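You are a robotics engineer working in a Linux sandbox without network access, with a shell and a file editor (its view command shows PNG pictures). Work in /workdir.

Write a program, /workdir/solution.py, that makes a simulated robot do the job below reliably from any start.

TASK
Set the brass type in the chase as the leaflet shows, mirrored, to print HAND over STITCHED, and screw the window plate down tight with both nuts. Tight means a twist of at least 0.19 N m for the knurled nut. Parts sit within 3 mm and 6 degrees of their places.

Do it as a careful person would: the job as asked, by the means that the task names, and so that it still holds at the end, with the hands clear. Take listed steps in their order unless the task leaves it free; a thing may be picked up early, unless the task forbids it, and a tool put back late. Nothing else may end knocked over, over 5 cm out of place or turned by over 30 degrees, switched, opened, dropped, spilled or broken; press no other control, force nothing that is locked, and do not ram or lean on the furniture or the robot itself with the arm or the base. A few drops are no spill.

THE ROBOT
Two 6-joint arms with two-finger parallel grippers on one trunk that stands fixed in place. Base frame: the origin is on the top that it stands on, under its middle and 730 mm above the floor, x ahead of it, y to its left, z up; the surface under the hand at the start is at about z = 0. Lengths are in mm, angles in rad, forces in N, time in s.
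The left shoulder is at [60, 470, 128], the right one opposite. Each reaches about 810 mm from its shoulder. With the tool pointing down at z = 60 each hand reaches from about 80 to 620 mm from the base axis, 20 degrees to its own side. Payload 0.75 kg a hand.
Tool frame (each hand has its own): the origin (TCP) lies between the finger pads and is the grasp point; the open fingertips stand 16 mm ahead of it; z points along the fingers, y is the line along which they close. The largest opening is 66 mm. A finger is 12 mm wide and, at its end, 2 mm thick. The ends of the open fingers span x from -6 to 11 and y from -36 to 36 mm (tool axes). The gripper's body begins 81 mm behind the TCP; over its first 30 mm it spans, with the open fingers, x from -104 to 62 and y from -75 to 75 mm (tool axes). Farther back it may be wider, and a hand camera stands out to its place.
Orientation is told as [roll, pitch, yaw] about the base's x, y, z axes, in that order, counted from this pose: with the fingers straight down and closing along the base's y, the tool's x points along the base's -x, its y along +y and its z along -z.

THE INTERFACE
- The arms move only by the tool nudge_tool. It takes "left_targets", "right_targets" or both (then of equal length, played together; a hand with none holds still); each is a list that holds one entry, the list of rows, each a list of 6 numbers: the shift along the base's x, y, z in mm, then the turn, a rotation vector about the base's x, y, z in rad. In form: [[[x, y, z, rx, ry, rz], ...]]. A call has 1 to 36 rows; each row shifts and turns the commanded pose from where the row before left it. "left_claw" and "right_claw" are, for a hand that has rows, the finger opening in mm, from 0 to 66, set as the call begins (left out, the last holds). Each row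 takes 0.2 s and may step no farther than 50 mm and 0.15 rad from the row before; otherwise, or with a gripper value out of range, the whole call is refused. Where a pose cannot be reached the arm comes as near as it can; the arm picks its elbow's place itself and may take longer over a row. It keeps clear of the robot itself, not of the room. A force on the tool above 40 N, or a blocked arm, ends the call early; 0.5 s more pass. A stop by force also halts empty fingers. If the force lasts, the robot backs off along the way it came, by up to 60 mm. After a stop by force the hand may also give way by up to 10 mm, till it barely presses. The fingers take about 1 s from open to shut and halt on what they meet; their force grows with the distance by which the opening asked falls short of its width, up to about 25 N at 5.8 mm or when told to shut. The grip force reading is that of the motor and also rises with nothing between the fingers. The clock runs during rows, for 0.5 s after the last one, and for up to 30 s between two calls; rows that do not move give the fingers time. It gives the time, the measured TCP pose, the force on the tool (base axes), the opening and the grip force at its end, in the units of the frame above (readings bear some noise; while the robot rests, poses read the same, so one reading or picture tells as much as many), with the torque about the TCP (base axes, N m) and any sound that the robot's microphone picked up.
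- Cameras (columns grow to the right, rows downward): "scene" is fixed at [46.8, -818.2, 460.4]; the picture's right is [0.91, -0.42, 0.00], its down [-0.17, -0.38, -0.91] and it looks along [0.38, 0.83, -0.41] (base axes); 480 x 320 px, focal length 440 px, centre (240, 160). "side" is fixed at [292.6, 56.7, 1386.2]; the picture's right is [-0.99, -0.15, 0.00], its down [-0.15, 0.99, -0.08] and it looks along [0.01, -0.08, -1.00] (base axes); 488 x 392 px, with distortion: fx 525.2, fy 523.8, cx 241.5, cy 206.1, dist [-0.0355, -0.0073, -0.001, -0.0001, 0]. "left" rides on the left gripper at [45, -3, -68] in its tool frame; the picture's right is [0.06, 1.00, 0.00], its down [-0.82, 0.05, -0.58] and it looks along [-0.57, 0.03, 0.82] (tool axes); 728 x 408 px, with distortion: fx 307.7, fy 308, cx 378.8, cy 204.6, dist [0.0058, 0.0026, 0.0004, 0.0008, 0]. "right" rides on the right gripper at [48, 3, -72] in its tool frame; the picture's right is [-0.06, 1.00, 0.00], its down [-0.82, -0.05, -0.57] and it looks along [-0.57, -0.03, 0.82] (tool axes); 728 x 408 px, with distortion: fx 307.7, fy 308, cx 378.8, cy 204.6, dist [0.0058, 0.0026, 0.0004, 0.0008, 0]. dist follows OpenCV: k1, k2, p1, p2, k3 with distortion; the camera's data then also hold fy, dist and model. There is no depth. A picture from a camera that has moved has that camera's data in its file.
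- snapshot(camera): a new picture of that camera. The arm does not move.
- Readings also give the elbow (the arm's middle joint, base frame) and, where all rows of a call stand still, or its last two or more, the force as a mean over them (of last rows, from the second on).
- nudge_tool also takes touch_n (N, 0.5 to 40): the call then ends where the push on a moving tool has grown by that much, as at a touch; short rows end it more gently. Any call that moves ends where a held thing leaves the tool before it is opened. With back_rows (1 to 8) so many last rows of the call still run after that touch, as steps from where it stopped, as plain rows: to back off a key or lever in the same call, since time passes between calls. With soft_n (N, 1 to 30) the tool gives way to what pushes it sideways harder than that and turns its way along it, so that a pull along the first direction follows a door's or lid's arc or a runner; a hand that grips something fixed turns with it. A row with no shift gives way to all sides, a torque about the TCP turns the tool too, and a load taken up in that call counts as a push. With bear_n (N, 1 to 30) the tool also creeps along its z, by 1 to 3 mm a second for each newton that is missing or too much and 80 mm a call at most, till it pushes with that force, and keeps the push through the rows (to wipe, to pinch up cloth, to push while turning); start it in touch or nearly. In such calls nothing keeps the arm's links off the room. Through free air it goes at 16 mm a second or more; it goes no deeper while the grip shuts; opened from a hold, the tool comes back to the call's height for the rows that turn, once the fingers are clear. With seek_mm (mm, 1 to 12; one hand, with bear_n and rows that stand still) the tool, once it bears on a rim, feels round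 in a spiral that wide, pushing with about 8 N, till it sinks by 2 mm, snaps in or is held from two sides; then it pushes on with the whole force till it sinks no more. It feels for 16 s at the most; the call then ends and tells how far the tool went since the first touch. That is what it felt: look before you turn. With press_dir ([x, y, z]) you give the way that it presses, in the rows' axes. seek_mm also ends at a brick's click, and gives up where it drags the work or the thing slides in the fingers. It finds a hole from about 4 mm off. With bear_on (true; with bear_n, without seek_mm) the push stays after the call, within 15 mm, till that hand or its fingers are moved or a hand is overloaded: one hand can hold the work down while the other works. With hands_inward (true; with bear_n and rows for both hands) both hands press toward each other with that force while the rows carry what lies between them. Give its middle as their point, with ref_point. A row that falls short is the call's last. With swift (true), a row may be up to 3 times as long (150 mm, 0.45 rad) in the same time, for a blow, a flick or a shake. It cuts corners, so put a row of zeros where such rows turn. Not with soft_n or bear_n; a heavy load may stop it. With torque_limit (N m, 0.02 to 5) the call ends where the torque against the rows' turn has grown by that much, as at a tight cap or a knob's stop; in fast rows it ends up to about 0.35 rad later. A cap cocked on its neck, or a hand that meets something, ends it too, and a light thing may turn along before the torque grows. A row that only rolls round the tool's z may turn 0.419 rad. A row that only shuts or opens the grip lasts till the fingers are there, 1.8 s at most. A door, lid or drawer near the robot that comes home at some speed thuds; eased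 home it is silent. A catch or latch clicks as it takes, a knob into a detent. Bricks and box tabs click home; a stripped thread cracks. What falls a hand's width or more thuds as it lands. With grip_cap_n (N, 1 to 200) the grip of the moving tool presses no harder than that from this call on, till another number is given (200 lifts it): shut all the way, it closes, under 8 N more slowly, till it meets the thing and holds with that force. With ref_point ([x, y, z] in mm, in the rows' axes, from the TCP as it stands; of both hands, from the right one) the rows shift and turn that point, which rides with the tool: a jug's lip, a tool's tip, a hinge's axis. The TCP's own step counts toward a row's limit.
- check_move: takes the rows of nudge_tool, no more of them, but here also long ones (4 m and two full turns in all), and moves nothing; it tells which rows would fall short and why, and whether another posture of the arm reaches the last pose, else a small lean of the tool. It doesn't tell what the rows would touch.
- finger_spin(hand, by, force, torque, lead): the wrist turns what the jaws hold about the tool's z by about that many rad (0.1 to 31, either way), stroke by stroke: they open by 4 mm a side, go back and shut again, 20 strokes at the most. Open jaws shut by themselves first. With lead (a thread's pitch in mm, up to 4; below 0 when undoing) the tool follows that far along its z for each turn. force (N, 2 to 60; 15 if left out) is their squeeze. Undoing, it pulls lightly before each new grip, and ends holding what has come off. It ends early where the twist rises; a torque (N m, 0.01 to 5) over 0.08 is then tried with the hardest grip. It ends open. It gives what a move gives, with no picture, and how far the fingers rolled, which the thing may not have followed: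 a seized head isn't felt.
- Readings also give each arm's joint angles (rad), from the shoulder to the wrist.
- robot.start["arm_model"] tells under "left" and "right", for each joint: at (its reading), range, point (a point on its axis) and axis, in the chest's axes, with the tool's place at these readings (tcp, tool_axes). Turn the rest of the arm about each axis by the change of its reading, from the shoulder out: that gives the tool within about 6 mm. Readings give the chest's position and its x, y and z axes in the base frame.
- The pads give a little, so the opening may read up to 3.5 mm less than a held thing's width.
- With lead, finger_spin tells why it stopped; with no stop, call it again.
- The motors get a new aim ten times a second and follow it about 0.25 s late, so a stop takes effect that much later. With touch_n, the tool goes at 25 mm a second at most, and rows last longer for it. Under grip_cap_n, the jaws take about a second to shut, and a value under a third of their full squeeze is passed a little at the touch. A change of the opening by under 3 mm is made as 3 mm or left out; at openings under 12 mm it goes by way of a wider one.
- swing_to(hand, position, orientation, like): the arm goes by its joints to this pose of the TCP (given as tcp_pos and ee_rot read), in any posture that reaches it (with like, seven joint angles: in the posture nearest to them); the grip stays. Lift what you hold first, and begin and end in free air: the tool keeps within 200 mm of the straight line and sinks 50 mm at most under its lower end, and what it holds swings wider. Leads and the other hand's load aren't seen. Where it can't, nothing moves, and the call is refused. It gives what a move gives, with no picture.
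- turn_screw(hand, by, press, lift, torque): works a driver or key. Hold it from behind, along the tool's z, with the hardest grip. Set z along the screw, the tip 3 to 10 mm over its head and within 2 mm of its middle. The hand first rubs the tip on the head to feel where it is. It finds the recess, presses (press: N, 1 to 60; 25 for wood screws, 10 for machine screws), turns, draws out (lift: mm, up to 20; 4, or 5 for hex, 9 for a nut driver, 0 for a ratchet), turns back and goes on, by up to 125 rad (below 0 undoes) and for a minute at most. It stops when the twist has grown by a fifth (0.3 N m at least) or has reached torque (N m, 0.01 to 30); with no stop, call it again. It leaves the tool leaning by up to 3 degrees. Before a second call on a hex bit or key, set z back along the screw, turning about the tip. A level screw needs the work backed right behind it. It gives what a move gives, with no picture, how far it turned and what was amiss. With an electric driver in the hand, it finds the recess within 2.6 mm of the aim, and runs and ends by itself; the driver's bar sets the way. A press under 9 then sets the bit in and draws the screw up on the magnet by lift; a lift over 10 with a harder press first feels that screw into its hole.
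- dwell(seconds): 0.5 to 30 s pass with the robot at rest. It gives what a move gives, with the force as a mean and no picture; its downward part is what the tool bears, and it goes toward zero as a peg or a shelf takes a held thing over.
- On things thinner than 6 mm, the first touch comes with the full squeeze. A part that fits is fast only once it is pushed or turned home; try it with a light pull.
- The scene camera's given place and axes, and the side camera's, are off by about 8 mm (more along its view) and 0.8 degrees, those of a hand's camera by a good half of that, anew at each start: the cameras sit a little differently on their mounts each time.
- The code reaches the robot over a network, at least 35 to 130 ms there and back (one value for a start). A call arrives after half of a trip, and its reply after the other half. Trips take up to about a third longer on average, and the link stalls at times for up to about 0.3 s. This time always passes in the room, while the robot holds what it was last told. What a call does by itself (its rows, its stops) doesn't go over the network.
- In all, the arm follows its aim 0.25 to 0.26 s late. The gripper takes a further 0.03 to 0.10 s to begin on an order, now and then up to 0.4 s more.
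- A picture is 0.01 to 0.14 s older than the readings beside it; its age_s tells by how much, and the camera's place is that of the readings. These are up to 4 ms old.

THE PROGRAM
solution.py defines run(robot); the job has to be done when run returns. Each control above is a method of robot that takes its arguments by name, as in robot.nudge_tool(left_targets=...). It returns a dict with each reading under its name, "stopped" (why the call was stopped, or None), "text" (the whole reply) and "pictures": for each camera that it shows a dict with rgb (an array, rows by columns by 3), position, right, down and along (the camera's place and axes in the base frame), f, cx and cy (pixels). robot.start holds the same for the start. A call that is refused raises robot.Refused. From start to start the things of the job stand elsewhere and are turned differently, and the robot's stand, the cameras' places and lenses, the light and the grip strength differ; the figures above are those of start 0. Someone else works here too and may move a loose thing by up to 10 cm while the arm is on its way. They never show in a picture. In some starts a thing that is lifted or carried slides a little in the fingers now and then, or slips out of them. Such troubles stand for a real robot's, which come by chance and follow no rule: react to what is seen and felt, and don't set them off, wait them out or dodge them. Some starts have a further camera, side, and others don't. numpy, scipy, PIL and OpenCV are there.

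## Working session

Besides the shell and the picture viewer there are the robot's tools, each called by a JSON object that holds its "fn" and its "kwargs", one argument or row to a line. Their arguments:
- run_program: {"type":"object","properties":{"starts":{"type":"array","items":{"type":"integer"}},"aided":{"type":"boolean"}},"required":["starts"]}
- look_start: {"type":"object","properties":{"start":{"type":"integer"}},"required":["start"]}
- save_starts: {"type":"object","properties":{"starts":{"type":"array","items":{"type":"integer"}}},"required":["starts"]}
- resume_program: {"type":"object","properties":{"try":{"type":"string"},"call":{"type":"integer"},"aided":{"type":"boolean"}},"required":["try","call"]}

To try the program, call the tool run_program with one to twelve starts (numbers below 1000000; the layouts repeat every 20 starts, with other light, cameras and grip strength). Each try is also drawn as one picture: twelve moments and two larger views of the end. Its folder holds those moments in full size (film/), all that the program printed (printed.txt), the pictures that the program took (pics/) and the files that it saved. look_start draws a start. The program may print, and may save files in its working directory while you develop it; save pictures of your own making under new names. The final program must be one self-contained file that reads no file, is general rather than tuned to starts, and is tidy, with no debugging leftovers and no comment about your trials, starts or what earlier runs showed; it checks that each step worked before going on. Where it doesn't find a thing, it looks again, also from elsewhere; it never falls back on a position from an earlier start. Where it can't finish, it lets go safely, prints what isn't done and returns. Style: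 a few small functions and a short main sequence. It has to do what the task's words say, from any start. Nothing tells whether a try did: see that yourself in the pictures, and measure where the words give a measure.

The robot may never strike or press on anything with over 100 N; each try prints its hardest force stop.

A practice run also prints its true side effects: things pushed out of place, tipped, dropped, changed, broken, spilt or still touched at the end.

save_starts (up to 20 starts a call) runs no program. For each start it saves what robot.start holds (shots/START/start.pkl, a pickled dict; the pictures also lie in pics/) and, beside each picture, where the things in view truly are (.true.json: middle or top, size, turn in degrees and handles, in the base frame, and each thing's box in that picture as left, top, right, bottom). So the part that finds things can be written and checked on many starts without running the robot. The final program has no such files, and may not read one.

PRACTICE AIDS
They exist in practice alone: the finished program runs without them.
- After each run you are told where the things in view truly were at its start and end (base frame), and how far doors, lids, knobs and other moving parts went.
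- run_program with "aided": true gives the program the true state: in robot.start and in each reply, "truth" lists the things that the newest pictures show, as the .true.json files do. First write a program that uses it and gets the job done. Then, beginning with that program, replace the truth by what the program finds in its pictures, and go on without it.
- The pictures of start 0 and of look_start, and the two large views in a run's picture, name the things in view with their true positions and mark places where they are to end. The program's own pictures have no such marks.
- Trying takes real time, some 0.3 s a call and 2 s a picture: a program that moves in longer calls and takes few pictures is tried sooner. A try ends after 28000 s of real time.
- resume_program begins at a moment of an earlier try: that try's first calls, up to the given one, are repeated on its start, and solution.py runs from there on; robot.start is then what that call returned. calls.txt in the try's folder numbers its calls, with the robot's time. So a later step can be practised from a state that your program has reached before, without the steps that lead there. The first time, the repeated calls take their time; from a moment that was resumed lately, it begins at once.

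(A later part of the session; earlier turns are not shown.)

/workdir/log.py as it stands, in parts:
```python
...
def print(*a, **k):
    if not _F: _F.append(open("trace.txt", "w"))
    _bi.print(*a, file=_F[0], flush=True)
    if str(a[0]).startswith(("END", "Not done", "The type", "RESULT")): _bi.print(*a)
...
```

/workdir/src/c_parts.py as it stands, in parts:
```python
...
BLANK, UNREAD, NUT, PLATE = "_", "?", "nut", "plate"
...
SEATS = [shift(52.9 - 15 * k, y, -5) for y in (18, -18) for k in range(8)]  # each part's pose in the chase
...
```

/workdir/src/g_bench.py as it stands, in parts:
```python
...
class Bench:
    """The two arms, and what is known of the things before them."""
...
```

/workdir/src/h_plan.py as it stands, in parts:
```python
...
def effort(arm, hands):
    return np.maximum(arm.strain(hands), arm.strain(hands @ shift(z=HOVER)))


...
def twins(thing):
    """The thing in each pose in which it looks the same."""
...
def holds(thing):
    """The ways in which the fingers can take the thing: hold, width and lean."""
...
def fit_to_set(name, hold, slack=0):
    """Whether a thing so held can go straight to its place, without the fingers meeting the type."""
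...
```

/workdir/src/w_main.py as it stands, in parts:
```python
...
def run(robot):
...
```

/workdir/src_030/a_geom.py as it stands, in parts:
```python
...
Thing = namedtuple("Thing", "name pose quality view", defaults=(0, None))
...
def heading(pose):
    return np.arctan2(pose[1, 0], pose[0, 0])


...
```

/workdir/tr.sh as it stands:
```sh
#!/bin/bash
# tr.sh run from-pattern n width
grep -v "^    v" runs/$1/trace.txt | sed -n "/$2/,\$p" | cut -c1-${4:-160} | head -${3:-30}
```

```bash
cd /workdir; cat dev.py | head -70; cat > /tmp/a.py <<'EOF'
from dev import *
import types
def bench_from(run, k):
    s=int(run.split('start')[1]); st=pickle.load(open(f'shots/{s%20}/start.pkl','rb')); robot=types.SimpleNamespace(start=st,check_move=lambda **k:dict(text='every row is in reach')); b=Bench(robot)
    S=pickle.load(open(f'runs/{run}/states.pkl','rb'))[k]
    b.chase,b.count,b.free,b.green=S['chase'],S['count'],S['free'],S['green']; b.things=[Thing(*t) for t in S['things']]; b.arm=b.arms[0]; return b
b=bench_from('032_start3',-1); print(b.count,b.chase)
nut=[t for t in b.things if t.name==NUT][0]
for tw in twins(nut)[:1]:
  for hold,w,lean in holds(tw):
    print(round(lean,2),hold[:3,3].round(1),round(heading(hold),2),fit_to_set(NUT,hold),[ (effort(a,b.chase@SEATS[b.count]@hold)) for a in b.arms])
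EOF
./py /tmp/a.py; grep -n "survey chase" runs/032_start3/trace.txt; grep -n "== plate" -A14 runs/032_start3/trace.txt | cut -c1-200
```

```text
import glob,pickle,time
for _f in sorted(glob.glob('/workdir/src/[a-w]_*.py')): exec(compile(open(_f).read(),_f,'exec'))
np.set_printoptions(precision=2,suppress=True,linewidth=190)
def show(im): return np.clip(255*(np.maximum(im[...,::-1],0)/230.)**0.7,0,255).astype(np.uint8)
def draw(v,bodies,box=None,sc=4,others=()):
    if box is None:
        c=v.project(bodies[0][1][:3,3]).astype(int); box=(c[0]-45,c[1]-45,c[0]+45,c[1]+45)
    x0,y0,x1,y1=box; im=cv2.copyMakeBorder(show(v.rgb),300,300,300,300,0)[max(0,y0+300):y1+300,max(0,x0+300):x1+300]
    if im.shape[:2]!=(y1-y0,x1-x0): im=np.zeros((y1-y0,x1-x0,3),np.uint8)
    im=cv2.resize(im,None,fx=sc,fy=sc,interpolation=cv2.INTER_CUBIC)
    for i,(sh,p) in enumerate(bodies):
        l,n,ch=expected_edges(v,sh,p,[b for j,b in enumerate(bodies) if j!=i]+list(others))
        for u,c in zip((v.project(apply(p,l))-[x0,y0]+.5)*sc-.5,ch): cv2.circle(im,tuple((u*16).astype(int)),16 if sc>1.5 else 8,[(255,255,0),(255,0,0),(0,255,255),(0,255,0),(0,0,255)][c],-1,cv2.LINE_AA,4)
    return im
def sheet(ims,cols,out='view/a.png'):
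    ims=list(ims);H=max(i.shape[0] for i in ims);W=max(i.shape[1] for i in ims)
    ims=[cv2.copyMakeBorder(i,0,H-i.shape[0],0,W-i.shape[1],0) for i in ims]
    while len(ims)%cols: ims.append(ims[0]*0)
    cv2.imwrite(out,np.vstack([np.hstack(ims[i:i+cols]) for i in range(0,len(ims),cols)]))
def label(im,t): cv2.putText(im,str(t),(3,14),0,0.5,(255,255,255),3); cv2.putText(im,str(t),(3,14),0,0.5,(0,0,0),1); return im
def read_hand(r,h): return frame(Rotation.from_euler('xyz',r[h+'_ee_rot']).as_matrix(),r[h+'_tcp_pos'])
def old_views(s):
    L=pickle.load(open(f'runs/006_start{s}/log.pkl','rb')); st=L[0]['o']; out=[]; M={}
    given={h:inv(read_hand(st,h))@camera_pose(st['pictures'][h]) for h in HANDS}
    for l in L:
        if l['kind']=='snap' and l['tag']=='op66':
            h=l['h']; p=l['o']['pictures'][h]; M[h],q=find_mount(View(p,camera_pose(p)@inv(given[h]),given[h]),l['rd'][h+'_opening'])
    for l in L:
        if l['kind']=='snap':
            h=l['h']; p=l['o']['pictures'][h]; v=View(p,camera_pose(p)@inv(given[h]),M[h]).hide_fingers(l['rd'][h+'_opening']); v.tag=l['tag']; v.h=h; out.append(v)
    return st,out,M
def tname(n): return '_' if 'blank' in n else '*' if 'loz' in n else n[7].upper()
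def d6(a,b):
    m=inv(a)@b; return np.r_[m[:3,3],np.degrees(rotvec(m))]
class Views:
    def __init__(s,run):
        d=(glob.glob(f'/workdir/runs/{run}/') or glob.glob(f'/workdir/runs/{run}*/'))[0]; s.L=pickle.load(open(d+'log.pkl','rb'))
        s.fs=sorted((f for f in glob.glob(d+'pics/*.png') if not f.split('/')[-1].startswith('000')),key=lambda f:int(f.split('/')[-1].split('_')[0]))
    def __len__(s): return len(s.L)
    def __getitem__(s,i):
        l=s.L[i]; v=View({**l['pic'],'rgb':cv2.imdecode(l['pic']['rgb'],1) if l['pic']['rgb'] is not None else np.ascontiguousarray(cv2.imread(s.fs[l['snap']])[...,::-1])},l['hand'],l['mount']).hide_fingers(l['op']); v.tag=l['tag']; v.h=l['h']; v.op=l['op']; v.l=l; return v
17 [[ -0.04   1.     0.07 293.13]
 [ -1.    -0.05   0.05  -7.15]
 [  0.05  -0.06   1.    36.36]
 [  0.     0.     0.     1.  ]]
0.0 [11.4  0.  -2.1] 0.0 False [np.float64(inf), np.float64(0.029100788714461895)]
0.17 [10.8  0.  -4. ] 3.14 False [np.float64(inf), np.float64(0.0029849779779062796)]
-0.17 [11.5  0.  -0.1] -0.0 False [np.float64(inf), np.float64(0.010736313369155662)]
0.35 [ 9.9  0.  -5.9] -3.14 False [np.float64(inf), np.float64(0.00038140002771209575)]
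-0.35 [11.4  0.   1.9] -0.0 False [np.float64(inf), np.float64(0.015432380437056109)]
0.56 [ 8.5  0.  -7.8] -3.14 False [np.float64(inf), np.float64(0.0001596528783462868)]
-0.56 [10.7  0.   4.2] -0.0 False [np.float64(inf), np.float64(0.037141146942021946)]
0.0 [10.5  0.   4.8] -3.14 False [np.float64(inf), np.float64(0.18224868945506148)]
0.17 [9.5 0.  6.6] 3.14 False [np.float64(inf), np.float64(0.13701010334697233)]
-0.17 [11.2  0.   2.9] -0.0 False [np.float64(inf), np.float64(inf)]
0.35 [8.2 0.  8.1] 3.14 False [np.float64(inf), np.float64(0.11163263590500738)]
-0.35 [11.5  0.   1. ] 0.0 False [np.float64(inf), np.float64(inf)]
0.56 [6.3 0.  9.7] 3.14 False [np.float64(inf), np.float64(0.07219814500569478)]
-0.56 [11.5  0.  -1.4] 0.0 False [np.float64(inf), np.float64(inf)]
0.0 [20.5  3.5  0. ] 1.57 False [np.float64(inf), np.float64(0.05605432898867425)]
0.17 [19.7  5.4  0. ] 1.75 False [np.float64(inf), np.float64(0.03054328800540324)]
-0.17 [20.9  1.5  0. ] 1.4 False [np.float64(inf), np.float64(0.20804443135980438)]
0.35 [18.6  7.1  0. ] 1.92 False [np.float64(inf), np.float64(0.024822770062527977)]
-0.35 [21.  -0.5  0. ] 1.22 False [np.float64(inf), np.float64(0.3195573128019443)]
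0.56 [17.   8.8  0. ] 2.13 False [np.float64(inf), np.float64(0.01988805910991504)]
-0.56 [20.7 -2.9  0. ] 1.01 False [np.float64(inf), np.float64(0.3660300338644608)]
0.0 [20.5 -3.5  0. ] -1.57 False [np.float64(inf), np.float64(0.10352227762434213)]
0.17 [19.7 -5.4  0. ] -1.75 False [np.float64(inf), np.float64(0.23640099119434232)]
-0.17 [20.9 -1.5  0. ] -1.4 False [np.float64(inf), np.float64(0.07314325039999149)]
0.35 [18.6 -7.1  0. ] -1.92 False [np.float64(inf), np.float64(0.3324310662512072)]
-0.35 [21.   0.5  0. ] -1.22 False [np.float64(inf), np.float64(0.08123458631499386)]
0.56 [17.  -8.8  0. ] -2.13 False [np.float64(inf), np.float64(0.3687514160827463)]
-0.56 [20.7  2.9  0. ] -1.01 False [np.float64(inf), np.float64(0.09164162235473537)]
1:survey chase [278.4 -10.1  36.9  -5.7   1.2 -92.6] free 71
26:== plate 16  t=40 view 20 real 88 cpu 20
27-  sight v20 plate [202   3  36  86] 0.81 -> plate [191   0  36  88] 0.78
28-  pick left skew 0.0 cost 0.10 direct 1 lean None op 66 x [ -0.3 -10.    0.3] z [ 0.8  0.3 10. ]
29-   held v27 op 57.3 off [-1.7  0.1  1.  -1.1  0.1 -0.1]
30-    v28 [  8.6 -15.8  42.8  -0.8   0.3  -0.3] q 0.27 0.80/184 C [294.7  -3.2  33.7 -92.3] F [-4  7 -2]
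31-    v29 [ -3.6   0.4  19.3 -10.1  -0.5   0.2] q 0.49 0.96/156 C [296.7  -4.8  38.  -92.1] F [ 4 -7 -2]
32-    v30 [-0.4  1.5 19.4 -9.7 -0.3  0.3] q 0.49 0.96/110 C [296.7  -4.5  37.7 -92.2] F [-4  7 -2]
33-    v31 [-1.9  2.6 19.8 -9.4 -0.4 -0.1] q 0.50 0.91/105 C [296.5  -4.5  37.9 -92.2] F [-4  6 -2]
34-    v32 [-1.4  3.  24.3 -9.3 -1.   0.3] q 0.49 0.94/89 C [296.8  -4.6  38.  -92.2] F [ 4 -8 -1]
35-    v33 [-0.1  0.3  0.2  0.2 -0.3 -0.1] q 0.35 0.93/186 C [297.5  -3.5  35.3 -91.8] F [ 4 -6  0]
36-    v34 None q 0.00 0.80/229 C [293.1  -7.1  36.4 -92.5] F [ 0 -1 -3]
37-   IN PLACE False [-1.1  0.2 -0.9 -0.3 -0.2 -0.1] q 0.52/278
38-  sight v35 plate [293  -7  41 -92] 1.00 -> plate [293  -6  39 -93] 0.53
39-== nut 17  t=117 view 36 real 180 cpu 25
40-  sight v36 nut [150 199  15  60] 1.00 -> nut [162 201  26  -3] 1.03
```

```bash
cd /workdir; ./tr.sh 032_start5 "ROLL OVER" 70 200
```

```text
   ROLL OVER 1.05 op 24.3 hold [  -2.7    0.   -13.7 -170.8   -0.5  -55.6]
    after v96 op 24.3 F [3.8, 4.4, 1.0]
  ASIDE v96 nut [ 260 -120   20 -120] 1.00
  sight v97 nut [ 260 -120   20 -120] 1.00 -> nut [ 247 -115   24    3] 0.99
  pick right skew 0.0 cost 0.20 direct 1 lean None op 40 x [8.4 5.5 0.5] z [-0.1 -0.7 10. ]
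   held v101 op 24.3 off [ 0.3 -0.1 -1.8  0.4 -0.1 -0.2]
   NUT v106 h 6.3 -> 2.3 fit [-0.6 -0.2  2.1 -0.4  1.   0.1] q 0.78/102 hand [ 0.4 -0.6 17.1 -0.4  0.2  0.3]
  sight v107 nut~-1.0 [ 245  -49   46 -179] 1.00 -> nut~-0.9 [239 -46  41  62] 0.98
  sight v108 nut~-0.9 [239 -46  41  62] 0.98 -> nut~-1.0 [242 -48  46   0] 1.00
  pick right skew 0.0 cost 3.08 direct 0 lean 0.0 op 40 x [8.7 5.  0. ] z [ 0.3 -0.6 10. ]
   held v112 op 23.9 off [ 0.4 -0.   0.5  0.1  0.6  0.2]
  ASIDE v113 nut~-1.0 [ 200 -100   20 -120] 1.00
  sight v114 nut~-1.0 [ 200 -100   20 -120] 1.00 -> nut~-1.0 [196 -97  24   3] 1.02
  pick right skew 0.0 cost 3.06 direct 0 lean 0.0 op 40 x [4.5 8.9 0. ] z [ 0.5 -0.3 10. ]
   held v118 op 24.3 off [ 0.5 -0.1 -0.9  0.6 -1.   0.3]
  ASIDE v118 nut~-1.0 [ 200 -100   20 -120] 1.00
  sight v119 nut~-1.0 [ 200 -100   20 -120] 1.00 -> nut~-1.0 [194 -98  24   3] 1.00
  pick right skew 0.0 cost 3.06 direct 0 lean 0.0 op 40 x [4.6 8.9 0. ] z [ 0.6 -0.3 10. ]
   held v123 op 24.3 off [-0.  -0.2 -0.6  0.9 -0.7 -0. ]
  ASIDE v123 nut~-1.0 [ 200 -100   20 -120] 1.00
  sight v124 nut~-1.0 [ 200 -100   20 -120] 1.00 -> nut~-1.0 [194 -98  24   1] 1.01
  pick right skew 0.0 cost 3.05 direct 0 lean 0.0 op 40 x [8.6 5.2 0. ] z [ 0.2 -0.4 10. ]
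   held v128 op 24.7 off [-0.3 -0.   0.2 -0.3  0.1 -0.1]
  ASIDE v129 nut~-1.0 [ 240 -100   20 -120] 1.00
  sight v130 nut~-1.0 [ 240 -100   20 -120] 1.00 -> nut~-1.0 [236 -96  24   1] 1.00
  pick right skew 0.0 cost 3.04 direct 0 lean 0.0 op 40 x [-0.2 10.   0. ] z [ 0.4  0.  10. ]
   held v133 op 23.9 off [ 2.8  0.   1.2  0.3 -0.2 -0.3]
  ASIDE v134 nut~-1.0 [ 260 -100   20 -120] 1.00
  sight v135 nut~-1.0 [ 260 -100   20 -120] 1.00 -> nut~-1.0 [257 -98  24   4] 1.02
  pick right skew 0.0 cost 3.05 direct 0 lean 0.0 op 40 x [4.4 9.  0. ] z [ 0.4 -0.2 10. ]
   held v139 op 23.9 off [ 0.1 -0.1 -1.3  0.3 -0.9 -0.1]
  ASIDE v140 nut~-1.0 [ 240 -100   20  -90] 1.00
  sight v141 nut~-1.0 [ 240 -100   20  -90] 1.00 -> nut~-1.0 [235 -98  25  -1] 1.01
  pick right skew 0.0 cost 3.06 direct 0 lean 0.0 op 40 x [ 0.1 10.   0. ] z [ 0.5 -0.  10. ]
   held v145 op 23.9 off [ 1.7 -0.1 -1.   1.   0.   0.1]
  ASIDE v146 nut~-1.0 [ 220 -100   21 -120] 1.00
  sight v147 nut~-1.0 [ 220 -100   21 -120] 1.00 -> nut~-1.0 [215 -97  24   3] 1.01
  pick right skew 0.0 cost 3.05 direct 0 lean 0.0 op 40 x [4.5 8.9 0. ] z [ 0.5 -0.2 10. ]
   held v151 op 23.9 off [ 0.3 -0.1  0.9  0.4 -0.5  0.3]
  ASIDE v151 nut~-1.0 [ 220 -100   20 -120] 1.00
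  sight v152 nut~-1.0 [ 220 -100   20 -120] 1.00 -> nut~-1.0 [215 -98  24   2] 1.01
  pick right skew 0.0 cost 3.04 direct 0 lean 0.0 op 40 x [ 4.6  8.9 -0. ] z [ 0.4 -0.2 10. ]
   held v156 op 23.9 off [-0.5  0.  -1.3 -0.   0.4 -0.1]
  ASIDE v156 nut~-1.0 [ 220 -100   20 -120] 1.00
  sight v157 nut~-1.0 [ 220 -100   20 -120] 1.00 -> nut~-1.0 [214 -97  24   3] 1.00
  pick right skew 0.0 cost 3.07 direct 0 lean 0.0 op 40 x [ 4.5  8.9 -0. ] z [ 0.6 -0.3 10. ]
   held v162 op 24.3 off [-0.5 -0.1 -0.   0.1 -0.6 -0.3]
  ASIDE v162 nut~-1.0 [ 220 -100   20 -120] 1.00
  sight v163 nut~-1.0 [ 220 -100   20 -120] 1.00 -> nut~-1.0 [216 -97  25   2] 1.02
  pick right skew 0.0 cost 3.06 direct 0 lean 0.0 op 40 x [ 4.6  8.9 -0. ] z [ 0.5 -0.3 10. ]
   held v169 op 23.9 off [-0.3 -0.1 -1.2  0.5  0.8  0.1]
  ASIDE v169 nut~-1.0 [ 200 -100   20 -120] 1.00
  sight v170 nut~-1.0 [ 200 -100   20 -120] 1.00 -> nut~-1.0 [195 -97  25   3] 1.02
  pick right skew 0.0 cost 3.06 direct 0 lean 0.0 op 40 x [ 4.5  8.9 -0. ] z [ 0.5 -0.3 10. ]
   held v174 op 23.9 off [ 0.3 -0.2 -0.   1.4 -0.7  0.2]
  ASIDE v174 nut~-1.0 [ 200 -100   20 -120] 1.00
  sight v175 nut~-1.0 [ 200 -100   20 -120] 1.00 -> nut~-1.0 [194 -97  25   1] 0.99
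  pick right skew 0.0 cost 3.06 direct 0 lean 0.0 op 40 x [8.5 5.2 0. ] z [ 0.2 -0.4 10. ]
   held v179 op 24.3 off [ 0.4 -0.1 -0.7 -0.2  0.7 -0.1]
  ASIDE v180 nut~-1.0 [ 260 -100   20 -120] 1.00
RESULT the nut could not be put in 17
   TROUBLE None
END t=722 calls 475 views 181 real 1165 cpu 110 mem 336
```

```bash
cd /workdir; cat v2.py; cat v4.py; ./py v2.py 032_start5 "[88,93,94,95,96,97]" 2 408 1.0
```

```text
from dev import *
import sys
V=Views(sys.argv[1]); idx=eval(sys.argv[2]); cols=int(sys.argv[3]); y1=int(sys.argv[4]) if len(sys.argv)>4 else 408; sc=float(sys.argv[5]) if len(sys.argv)>5 else 1
x0,x1=(int(sys.argv[6]),int(sys.argv[7])) if len(sys.argv)>6 else (0,728)
sheet([label(cv2.resize(show(V[i].rgb)[:y1,x0:x1],None,fx=sc,fy=sc,interpolation=cv2.INTER_AREA if sc<1 else cv2.INTER_CUBIC),f'{i} {V.L[i]["tag"]}') for i in idx],cols)
from dev import *
import sys
# v4.py cols scale run:idx,idx ... (crop x 200..560,y 0..260)
cols,sc=int(sys.argv[1]),float(sys.argv[2]); ims=[]
for a in sys.argv[3:]:
    r,idx=a.split(':'); V=Views(r)
    for i in eval('['+idx+']'): ims.append(label(cv2.resize(show(V[i].rgb)[:240,230:530],None,fx=sc,fy=sc,interpolation=cv2.INTER_CUBIC),f'{r[-2:]} {i} {V.L[i]["tag"]}'))
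sheet(ims,cols)
```

View /workdir/view/a.png

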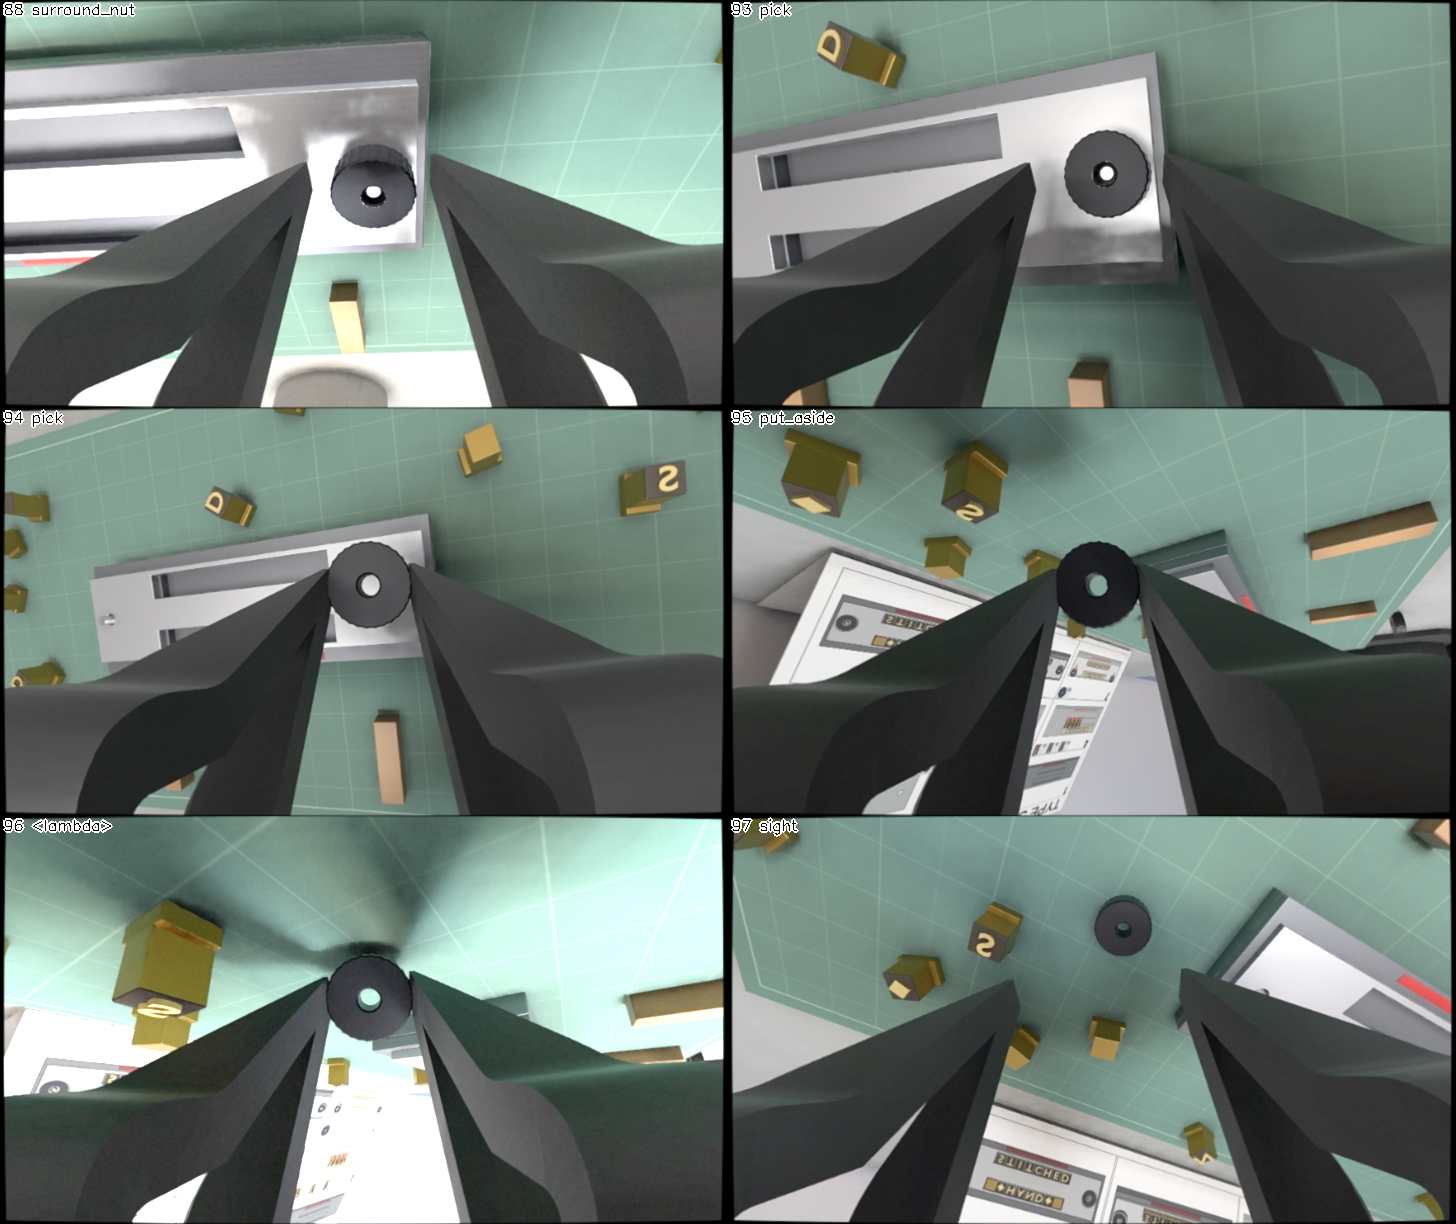

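```bash
cd /workdir; for r in runs/030_start* runs/02[3-9]_start*; do grep -A14 "== plate" $r/trace.txt 2>/dev/null | grep "IN PLACE" | sed "s|^|$r |"; done | cut -c1-150; ./tr.sh 032_start7 "== plate" 22 200; grep -n "tips\|0.9" src_030/h_plan.py
```

```text
runs/030_start0    IN PLACE True [-1.3  0.6  0.7  0.   0.3 -0.1] q 0.63/187
runs/030_start12    IN PLACE True [ 1.1 -0.4  0.4  0.6  0.2  0.1] q 0.65/193
runs/030_start13    IN PLACE True [ 1.2  0.4  0.6 -0.3  0.9 -0. ] q 0.63/178
runs/030_start19    IN PLACE True [-0.6 -0.4  0.5  0.2  0.5 -0.1] q 0.69/213
runs/030_start2    IN PLACE True [ 0.1  0.7  0.7 -0.1  0.3 -0. ] q 0.73/196
runs/030_start5    IN PLACE True [ 0.3 -0.2  0.3  0.5  0.8  0.1] q 0.63/180
runs/030_start9    IN PLACE True [ 0.1  0.1  0.3  0.2  0.7 -0.1] q 0.65/197
== plate 16  t=132 view 36 real 216 cpu 25
  sight v36 plate [142  54  38  92] 0.89 -> plate [147  53  35  93] 0.91
  pick left skew 0.0 cost 0.07 direct 1 lean None op 66 x [  0.5 -10.   -0.2] z [ 0.6 -0.2 10. ]
   held v41 op 57.4 off [-0.1  0.2  1.  -0.7  0.  -0.2]
   TROUBLE the chase is not where it was
  FIND CHASE
   TROUBLE stopped in row 6 (left hand): the held thing left the tool; the commanded pose is now the measured one
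  sight v51 plate [362 359  16 -87] 0.00 -> None
  SEARCH ['plate'] near [362.  359.4  16.5] view 52
survey chase [244.2  55.5  29.7  -2.6   3.  -87.2] free 57
  nut [103 275  35  -1] 1.00
  nut~0.8 [57 13 12  4] 0.86
  plate [293 320  25 176] 0.71
  sight v72 plate [293 320  25 176] 0.71 -> plate~0.9 [298 313  33 178] 0.72
  pick left skew 0.0 cost 0.43 direct 1 lean None op 66 x [10.  -0.6 -0. ] z [-0.2 -4.1  9.1]
   held v77 op 57.4 off [ 0.  -0.1  0.4  0.1 -0.   0.5]
   IN PLACE False [ 1.8 -0.3 -0.9 -0.1  0.3 -0.3] q 0.51/270
  sight v83 plate [247  55  39 -87] 1.00 -> plate [246  51  37 -87] 0.52
  pick left skew 0.0 cost 6.07 direct 1 lean None op 66 x [  0.4 -10.   -0.1] z [ 0.6 -0.  10. ]
   TROUBLE the plate is not where it was
  sight v85 plate [246  51  37 -87] 0.52 -> None
  SEARCH ['plate'] near [245.8  50.8  37.1] view 86
74:    if abs(hold[1, 1]) < 0.95 or hold[2, 2] < np.cos(limit):
95:            tips = 1.0 if thing.name == NUT else 0.55 if twin.pose[2, 2] > -0.7 else 0.8
96:            rights = abs(hold[2, 1]) < 0.3 and -0.01 < left < tips
```

```bash
cd /workdir; grep -h "TEXT" runs/032_start*/trace.txt | cut -c1-420 | head -20; grep -c TEXT runs/032_start*/trace.txt
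```

```text
   TEXT 102.5 None ['right hand out of reach, approached as far as the arm can: row 5 (row 5: the arm is stretched; short by 19.0 mm and 0.0 rad)']
   TEXT 106.5 None ['right hand out of reach, approached as far as the arm can: row 5 (row 5: the arm is stretched; short by 16.0 mm and 0.0 rad)']
   TEXT 276.8 None ['right hand out of reach, approached as far as the arm can: row 7 (row 7: joint 6 at its end (1 is at the shoulder); short by 1.0 mm and 0.052 rad)']
   TEXT 278.5 None ['right hand out of reach, approached as far as the arm can: row 2 (row 2: joint 6 at its end (1 is at the shoulder); short by 2.0 mm and 0.105 rad)']
   TEXT 280.2 None ['right hand out of reach, approached as far as the arm can: row 2 (row 2: joint 6 at its end (1 is at the shoulder); short by 2.0 mm and 0.087 rad)']
   TEXT 282.1 None ['right hand out of reach, approached as far as the arm can: row 2 (row 2: joint 6 at its end (1 is at the shoulder); short by 4.0 mm and 0.087 rad)']
   TEXT 283.9 None ['right hand out of reach, approached as far as the arm can: row 2 (row 2: joint 6 at its end (1 is at the shoulder); short by 4.0 mm and 0.087 rad)']
   TEXT 285.8 None ['right hand out of reach, approached as far as the arm can: row 2 (row 2: joint 6 at its end (1 is at the shoulder); short by 4.0 mm and 0.087 rad)']
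   TEXT 287.7 None ['right hand out of reach, approached as far as the arm can: row 2 (row 2: joint 6 at its end (1 is at the shoulder); short by 4.0 mm and 0.087 rad)']
   TEXT 289.5 None ['right hand out of reach, approached as far as the arm can: row 2 (row 2: joint 6 at its end (1 is at the shoulder); short by 3.0 mm and 0.087 rad)']
   TEXT 291.3 None ['right hand out of reach, approached as far as the arm can: row 2 (row 2: joint 6 at its end (1 is at the shoulder); short by 3.0 mm and 0.07 rad)']
   TEXT 293.2 None ['right hand out of reach, approached as far as the arm can: row 2 (row 2: joint 6 at its end (1 is at the shoulder); short by 3.0 mm and 0.07 rad)']
   TEXT 294.9 None ['right hand out of reach, approached as far as the arm can: row 2 (row 2: joint 6 at its end (1 is at the shoulder); short by 3.0 mm and 0.07 rad)']
   TEXT 296.7 None ['right hand out of reach, approached as far as the arm can: row 2 (row 2: joint 6 at its end (1 is at the shoulder); short by 3.0 mm and 0.07 rad)']
   TEXT 298.6 None ['right hand out of reach, approached as far as the arm can: row 2 (row 2: joint 6 at its end (1 is at the shoulder); short by 3.0 mm and 0.07 rad)']
   TEXT 300.4 None ['right hand out of reach, approached as far as the arm can: row 2 (row 2: joint 6 at its end (1 is at the shoulder); short by 3.0 mm and 0.07 rad)']
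   TEXT 302.1 None ['right hand out of reach, approached as far as the arm can: row 2 (row 2: joint 6 at its end (1 is at the shoulder); short by 3.0 mm and 0.07 rad)']
   TEXT 304.0 None ['right hand out of reach, approached as far as the arm can: row 2 (row 2: joint 6 at its end (1 is at the shoulder); short by 2.0 mm and 0.07 rad)']
   TEXT 305.8 None ['right hand out of reach, approached as far as the arm can: row 2 (row 2: joint 6 at its end (1 is at the shoulder); short by 3.0 mm and 0.052 rad)']
   TEXT 195.4 None ['left hand out of reach, approached as far as the arm can: row 5 (row 5: the arm is stretched; short by 16.0 mm and 0.0 rad)']
runs/032_start12/trace.txt:19
runs/032_start13/trace.txt:1
runs/032_start16/trace.txt:0
runs/032_start2/trace.txt:0
runs/032_start3/trace.txt:0
runs/032_start5/trace.txt:0
runs/032_start7/trace.txt:0
```

```bash
cd /workdir; grep -n "" runs/032_start12/trace.txt | sed -n 1,200p | grep -v "TEXT 2[89]\|TEXT 30" | sed -n '/== plate/,$p' | cut -c1-190 | head -90; cat > /tmp/a.py <<'EOF'
from dev import *
st=pickle.load(open('shots/12/start.pkl','rb')); print(st['arm_model']['right']['range'])
EOF
./py /tmp/a.py
```

```text
24:== plate 16  t=35 view 20 real 87 cpu 21
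25:  sight v20 plate [156  65  26  90] 0.75 -> plate [151  53  32  91] 0.91
26:  pick right skew 0.0 cost 0.09 direct 1 lean None op 66 x [-0.2 10.   0.1] z [-0.4 -0.1 10. ]
27:   held v23 op 57.3 off [-0.3 -0.1 -0.5  0.8  0.4 -0.1]
28:    v24 [ 4.4 -4.3 30.6  1.5 -3.2 -0.5] q 0.36 0.70/143 C [304.3  17.2  29.5  92.8] F [1 0 0]
29:    v25 [-3.9  2.7 20.1 -8.8 -0.9 -0.3] q 0.50 0.86/155 C [303.5  18.   32.2  93.3] F [ 4  7 -2]
30:    v26 [-31.2  -1.9  11.3   0.5  -0.7   0.2] q 0.44 0.63/118 C [301.4  52.7  30.5  93.1] F [ -5 -10  10]
31:    v27 [ 0.6  0.6  7.7  0.1 -4.2  0.5] q 0.42 0.66/106 C [301.1  52.7  30.5  92.7] F [ 5 12  1]
32:    v28 [ 0.9 -0.5  7.7  0.4 -4.2  0. ] q 0.35 0.68/108 C [301.1  52.7  30.5  92.6] F [ 6 10  3]
33:    v29 [ -8.6   3.4  25.7 -11.   -2.9  -0.3] q 0.50 0.54/133 C [301.4  60.7  32.7  92.7] F [ 2  6 -3]
34:    v30 [-4.4  2.9  8.3 -8.8 -3.2  0.9] q 0.40 0.51/89 C [300.4  60.7  32.4  92.5] F [2 4 8]
35:    v31 [ -5.7   2.6  18.6 -10.4  -2.3   1.1] q 0.35 0.58/98 C [300.6  60.7  32.5  92.3] F [ 0 -2  0]
36:   TROUBLE the chase is not where it was
37:   TEXT 102.5 None ['right hand out of reach, approached as far as the arm can: row 5 (row 5: the arm is stretched; short by 19.0 mm and 0.0 rad)']
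38:  FIND CHASE
39:   TROUBLE it found no way there; nothing moved
40:   TEXT 106.5 None ['right hand out of reach, approached as far as the arm can: row 5 (row 5: the arm is stretched; short by 16.0 mm and 0.0 rad)']
41:   TROUBLE 66.6 is not a number from 0 to 66
42:   TROUBLE 66.6 is not a number from 0 to 66
43:   TROUBLE 66.6 is not a number from 0 to 66
44:   TROUBLE 66.6 is not a number from 0 to 66
45:  ASIDE v57 plate [ 340 -240   21   30] 1.00
46:  sight v58 plate [ 340 -240   21   30] 1.00 -> plate~0.9 [ 341 -236   34   27] 0.59
47:  sight v59 plate~0.9 [ 341 -236   34   27] 0.59 -> plate~0.9 [ 339 -245   26   26] 0.65
48:  pick right skew 0.0 cost 0.40 direct 1 lean None op 66 x [9.  4.4 0. ] z [ 1.8 -3.6  9.2]
49:   TROUBLE the plate is not where it was
50:  sight v64 plate~0.9 [ 339 -245   26   26] 0.65 -> plate [ 340 -244   27   26] 0.65
51:  sight v65 plate [ 340 -244   27   26] 0.65 -> plate [ 337 -242   28   27] 0.51
52:  pick right skew 0.0 cost 0.75 direct 1 lean None op 66 x [9.  3.1 3.1] z [-1.4 -4.8  8.7]
53:   TROUBLE the plate is not where it was
54:  sight v68 plate [ 337 -242   28   27] 0.51 -> plate~0.9 [ 348 -241   25   26] 0.52
55:  pick right skew 0.0 cost 0.76 direct 1 lean None op 66 x [ 7.8  5.4 -3.1] z [ 4.8 -1.9  8.6]
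56:   TROUBLE stopped in row 1 (right hand): the force on the tool passed its limit at 43 N (the readings are from after the stop); the commanded pose is now the measured one
57:  sight v72 plate~0.9 [ 348 -241   25   26] 0.52 -> plate [ 340 -244   27   26] 0.58
58:  pick right skew 0.0 cost 1.21 direct 1 lean None op 66 x [-9.  -3.  -3.3] z [-1.6 -4.8  8.7]
59:   TEXT 276.8 None ['right hand out of reach, approached as far as the arm can: row 7 (row 7: joint 6 at its end (1 is at the shoulder); short by 1.0 mm and 0.052 rad)']
60:   TEXT 278.5 None ['right hand out of reach, approached as far as the arm can: row 2 (row 2: joint 6 at its end (1 is at the shoulder); short by 2.0 mm and 0.105 rad)']
76:   TROUBLE the hand does not get to the plate
77:  sight v79 plate [ 340 -244   27   26] 0.58 -> plate [ 335 -238   26   31] 0.55
78:  pick right skew 0.0 cost 2.39 direct 1 lean None op 66 x [8.6 5.2 0. ] z [ 1.9 -3.3  9.2]
79:   TROUBLE stopped in row 1 (right hand): the force on the tool passed its limit at 40 N (the readings are from after the stop); the commanded pose is now the measured one
80:  sight v84 plate [ 335 -238   26   31] 0.55 -> plate [ 334 -236   27   32] 0.51
81:  pick right skew 0.0 cost 2.75 direct 1 lean None op 66 x [8.7 3.8 3.1] z [-1.  -4.8  8.7]
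82:   TROUBLE the plate is not where it was
83:  sight v87 plate [ 334 -236   27   32] 0.51 -> plate [ 334 -235   27   29] 0.57
84:  sight v88 plate [ 334 -235   27   29] 0.57 -> plate [ 334 -236   26   30] 0.55
85:  pick right skew 0.0 cost 3.01 direct 1 lean None op 66 x [ 7.5  5.6 -3.5] z [ 4.7 -0.9  8.8]
86:   TROUBLE stopped in row 1 (right hand): the force on the tool passed its limit at 42 N (the readings are from after the stop); the commanded pose is now the measured one
87:  sight v94 plate [ 334 -236   26   30] 0.55 -> plate [ 331 -236   27   33] 0.61
88:  sight v95 plate [ 331 -236   27   33] 0.61 -> plate [ 332 -236   27   32] 0.65
89:  pick right skew 0.0 cost 3.04 direct 1 lean None op 66 x [-8.7 -4.7 -1.7] z [ 0.5 -4.1  9.1]
90:   held v102 op 57.3 off [-1.5  0.   1.7 -0.4  0.3  0.4]
91:    v103 [-10.7  10.7  27.2  -0.6   2.8   0.6] q 0.27 0.85/148 C [304.8  15.4  30.5  93.3] F [1 1 1]
92:    v104 [  5.6   1.9  22.3 -10.1   0.4  -0.3] q 0.49 0.90/112 C [304.6   7.3  31.6  93.6] F [ 4  6 -2]
93:    v105 [-2.4  3.1 24.2 -9.6 -0.7  0.3] q 0.42 0.89/104 C [304.4   7.3  31.7  93.6] F [ 4  6 -2]
94:    v106 [ 2.2 -3.1 12.5 -1.   0.4  0.5] q 0.38 0.73/102 C [304.4   7.3  29.1  93.3] F [-5 -6 10]
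95:    v107 [ 0.8 -2.3 12.4 -0.2  0.5  0. ] q 0.34 0.69/120 C [304.3   7.3  28.9  93.3] F [4 6 2]
96:    v108 [ 0.6 -2.8 12.3 -0.5  0.7  0.2] q 0.31 0.77/128 C [304.3   7.3  28.8  93.3] F [4 6 1]
97:    v109 [ 2.5  1.8 22.1 -9.3 -0.5 -0.1] q 0.37 0.85/105 C [304.2   1.3  31.3  93.6] F [ 3  6 -3]
98:    v110 [-3.7  3.7 23.8 -9.6  0.2 -0.3] q 0.44 0.84/68 C [303.6   1.2  31.6  93.7] F [ 4  5 -2]
99:    v111 [-1.6 -1.2  8.  -0.1  3.1  1.8] q 0.30 0.75/117 C [303.6   1.2  28.5  93.5] F [ -8 -16  12]
100:    v112 [ 0.2 -5.9  8.6  0.2  2.2  0.4] q 0.26 0.92/96 C [303.4   1.2  27.7  93.3] F [ 4  4 -1]
101:    v113 [-0.1 -5.1  8.8 -0.7  2.4 -0.1] q 0.31 0.82/95 C [302.9   1.2  27.7  93.4] F [4 6 2]
102:    v114 [-7.4  2.5 21.8 -9.4  1.   0.1] q 0.31 0.93/104 C [302.6   5.2  31.   93.5] F [ 4  4 -2]
103:    v115 [-4.3  1.6 24.4 -9.5 -0.3 -0. ] q 0.32 0.91/106 C [302.6   5.2  31.2  93.5] F [ 3  4 -3]
104:    v116 [-4.6  3.5 24.3 -9.5 -0.3 -0. ] q 0.32 0.93/108 C [302.8   5.2  31.2  93.5] F [ 4  4 -3]
105:    v117 [-4.9  3.5 18.3 -9.5 -0.1  0.4] q 0.28 0.91/82 C [302.5   5.1  31.9  93.6] F [0 1 1]
106:    v118 [-3.7  1.9 26.5 -8.9 -0.2  0.1] q 0.36 0.90/152 C [302.8   5.2  31.5  93.5] F [ 1  1 -3]
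107:    v119 [-1.7 -3.2  6.5 -1.5  1.7  0.8] q 0.23 0.81/111 C [302.8   5.1  28.9  93.4] F [ -7 -15  10]
108:    v120 [-1.6 -5.2  7.2 -0.6  0.5 -0.4] q 0.31 0.64/97 C [302.5   5.1  28.4  93.6] F [4 6 1]
109:    v121 [-0.9 -4.7  7.1 -0.5  2.7  0.6] q 0.28 0.59/72 C [302.9   5.1  28.7  93. ] F [4 5 1]
110:RESULT there is no room on the mat 16
111:   TROUBLE None
112:   TROUBLE None
113:   TROUBLE None
114:END t=507 calls 294 views 123 real 763 cpu 58 mem 302
[[-3.05433, 3.05433], [-1.81514, 1.22173], [0.0, 0.0], [0.03491, 3.10669], [-3.05433, 3.05433], [-1.8326, 2.19911], [-3.05433, 3.05433]]
```

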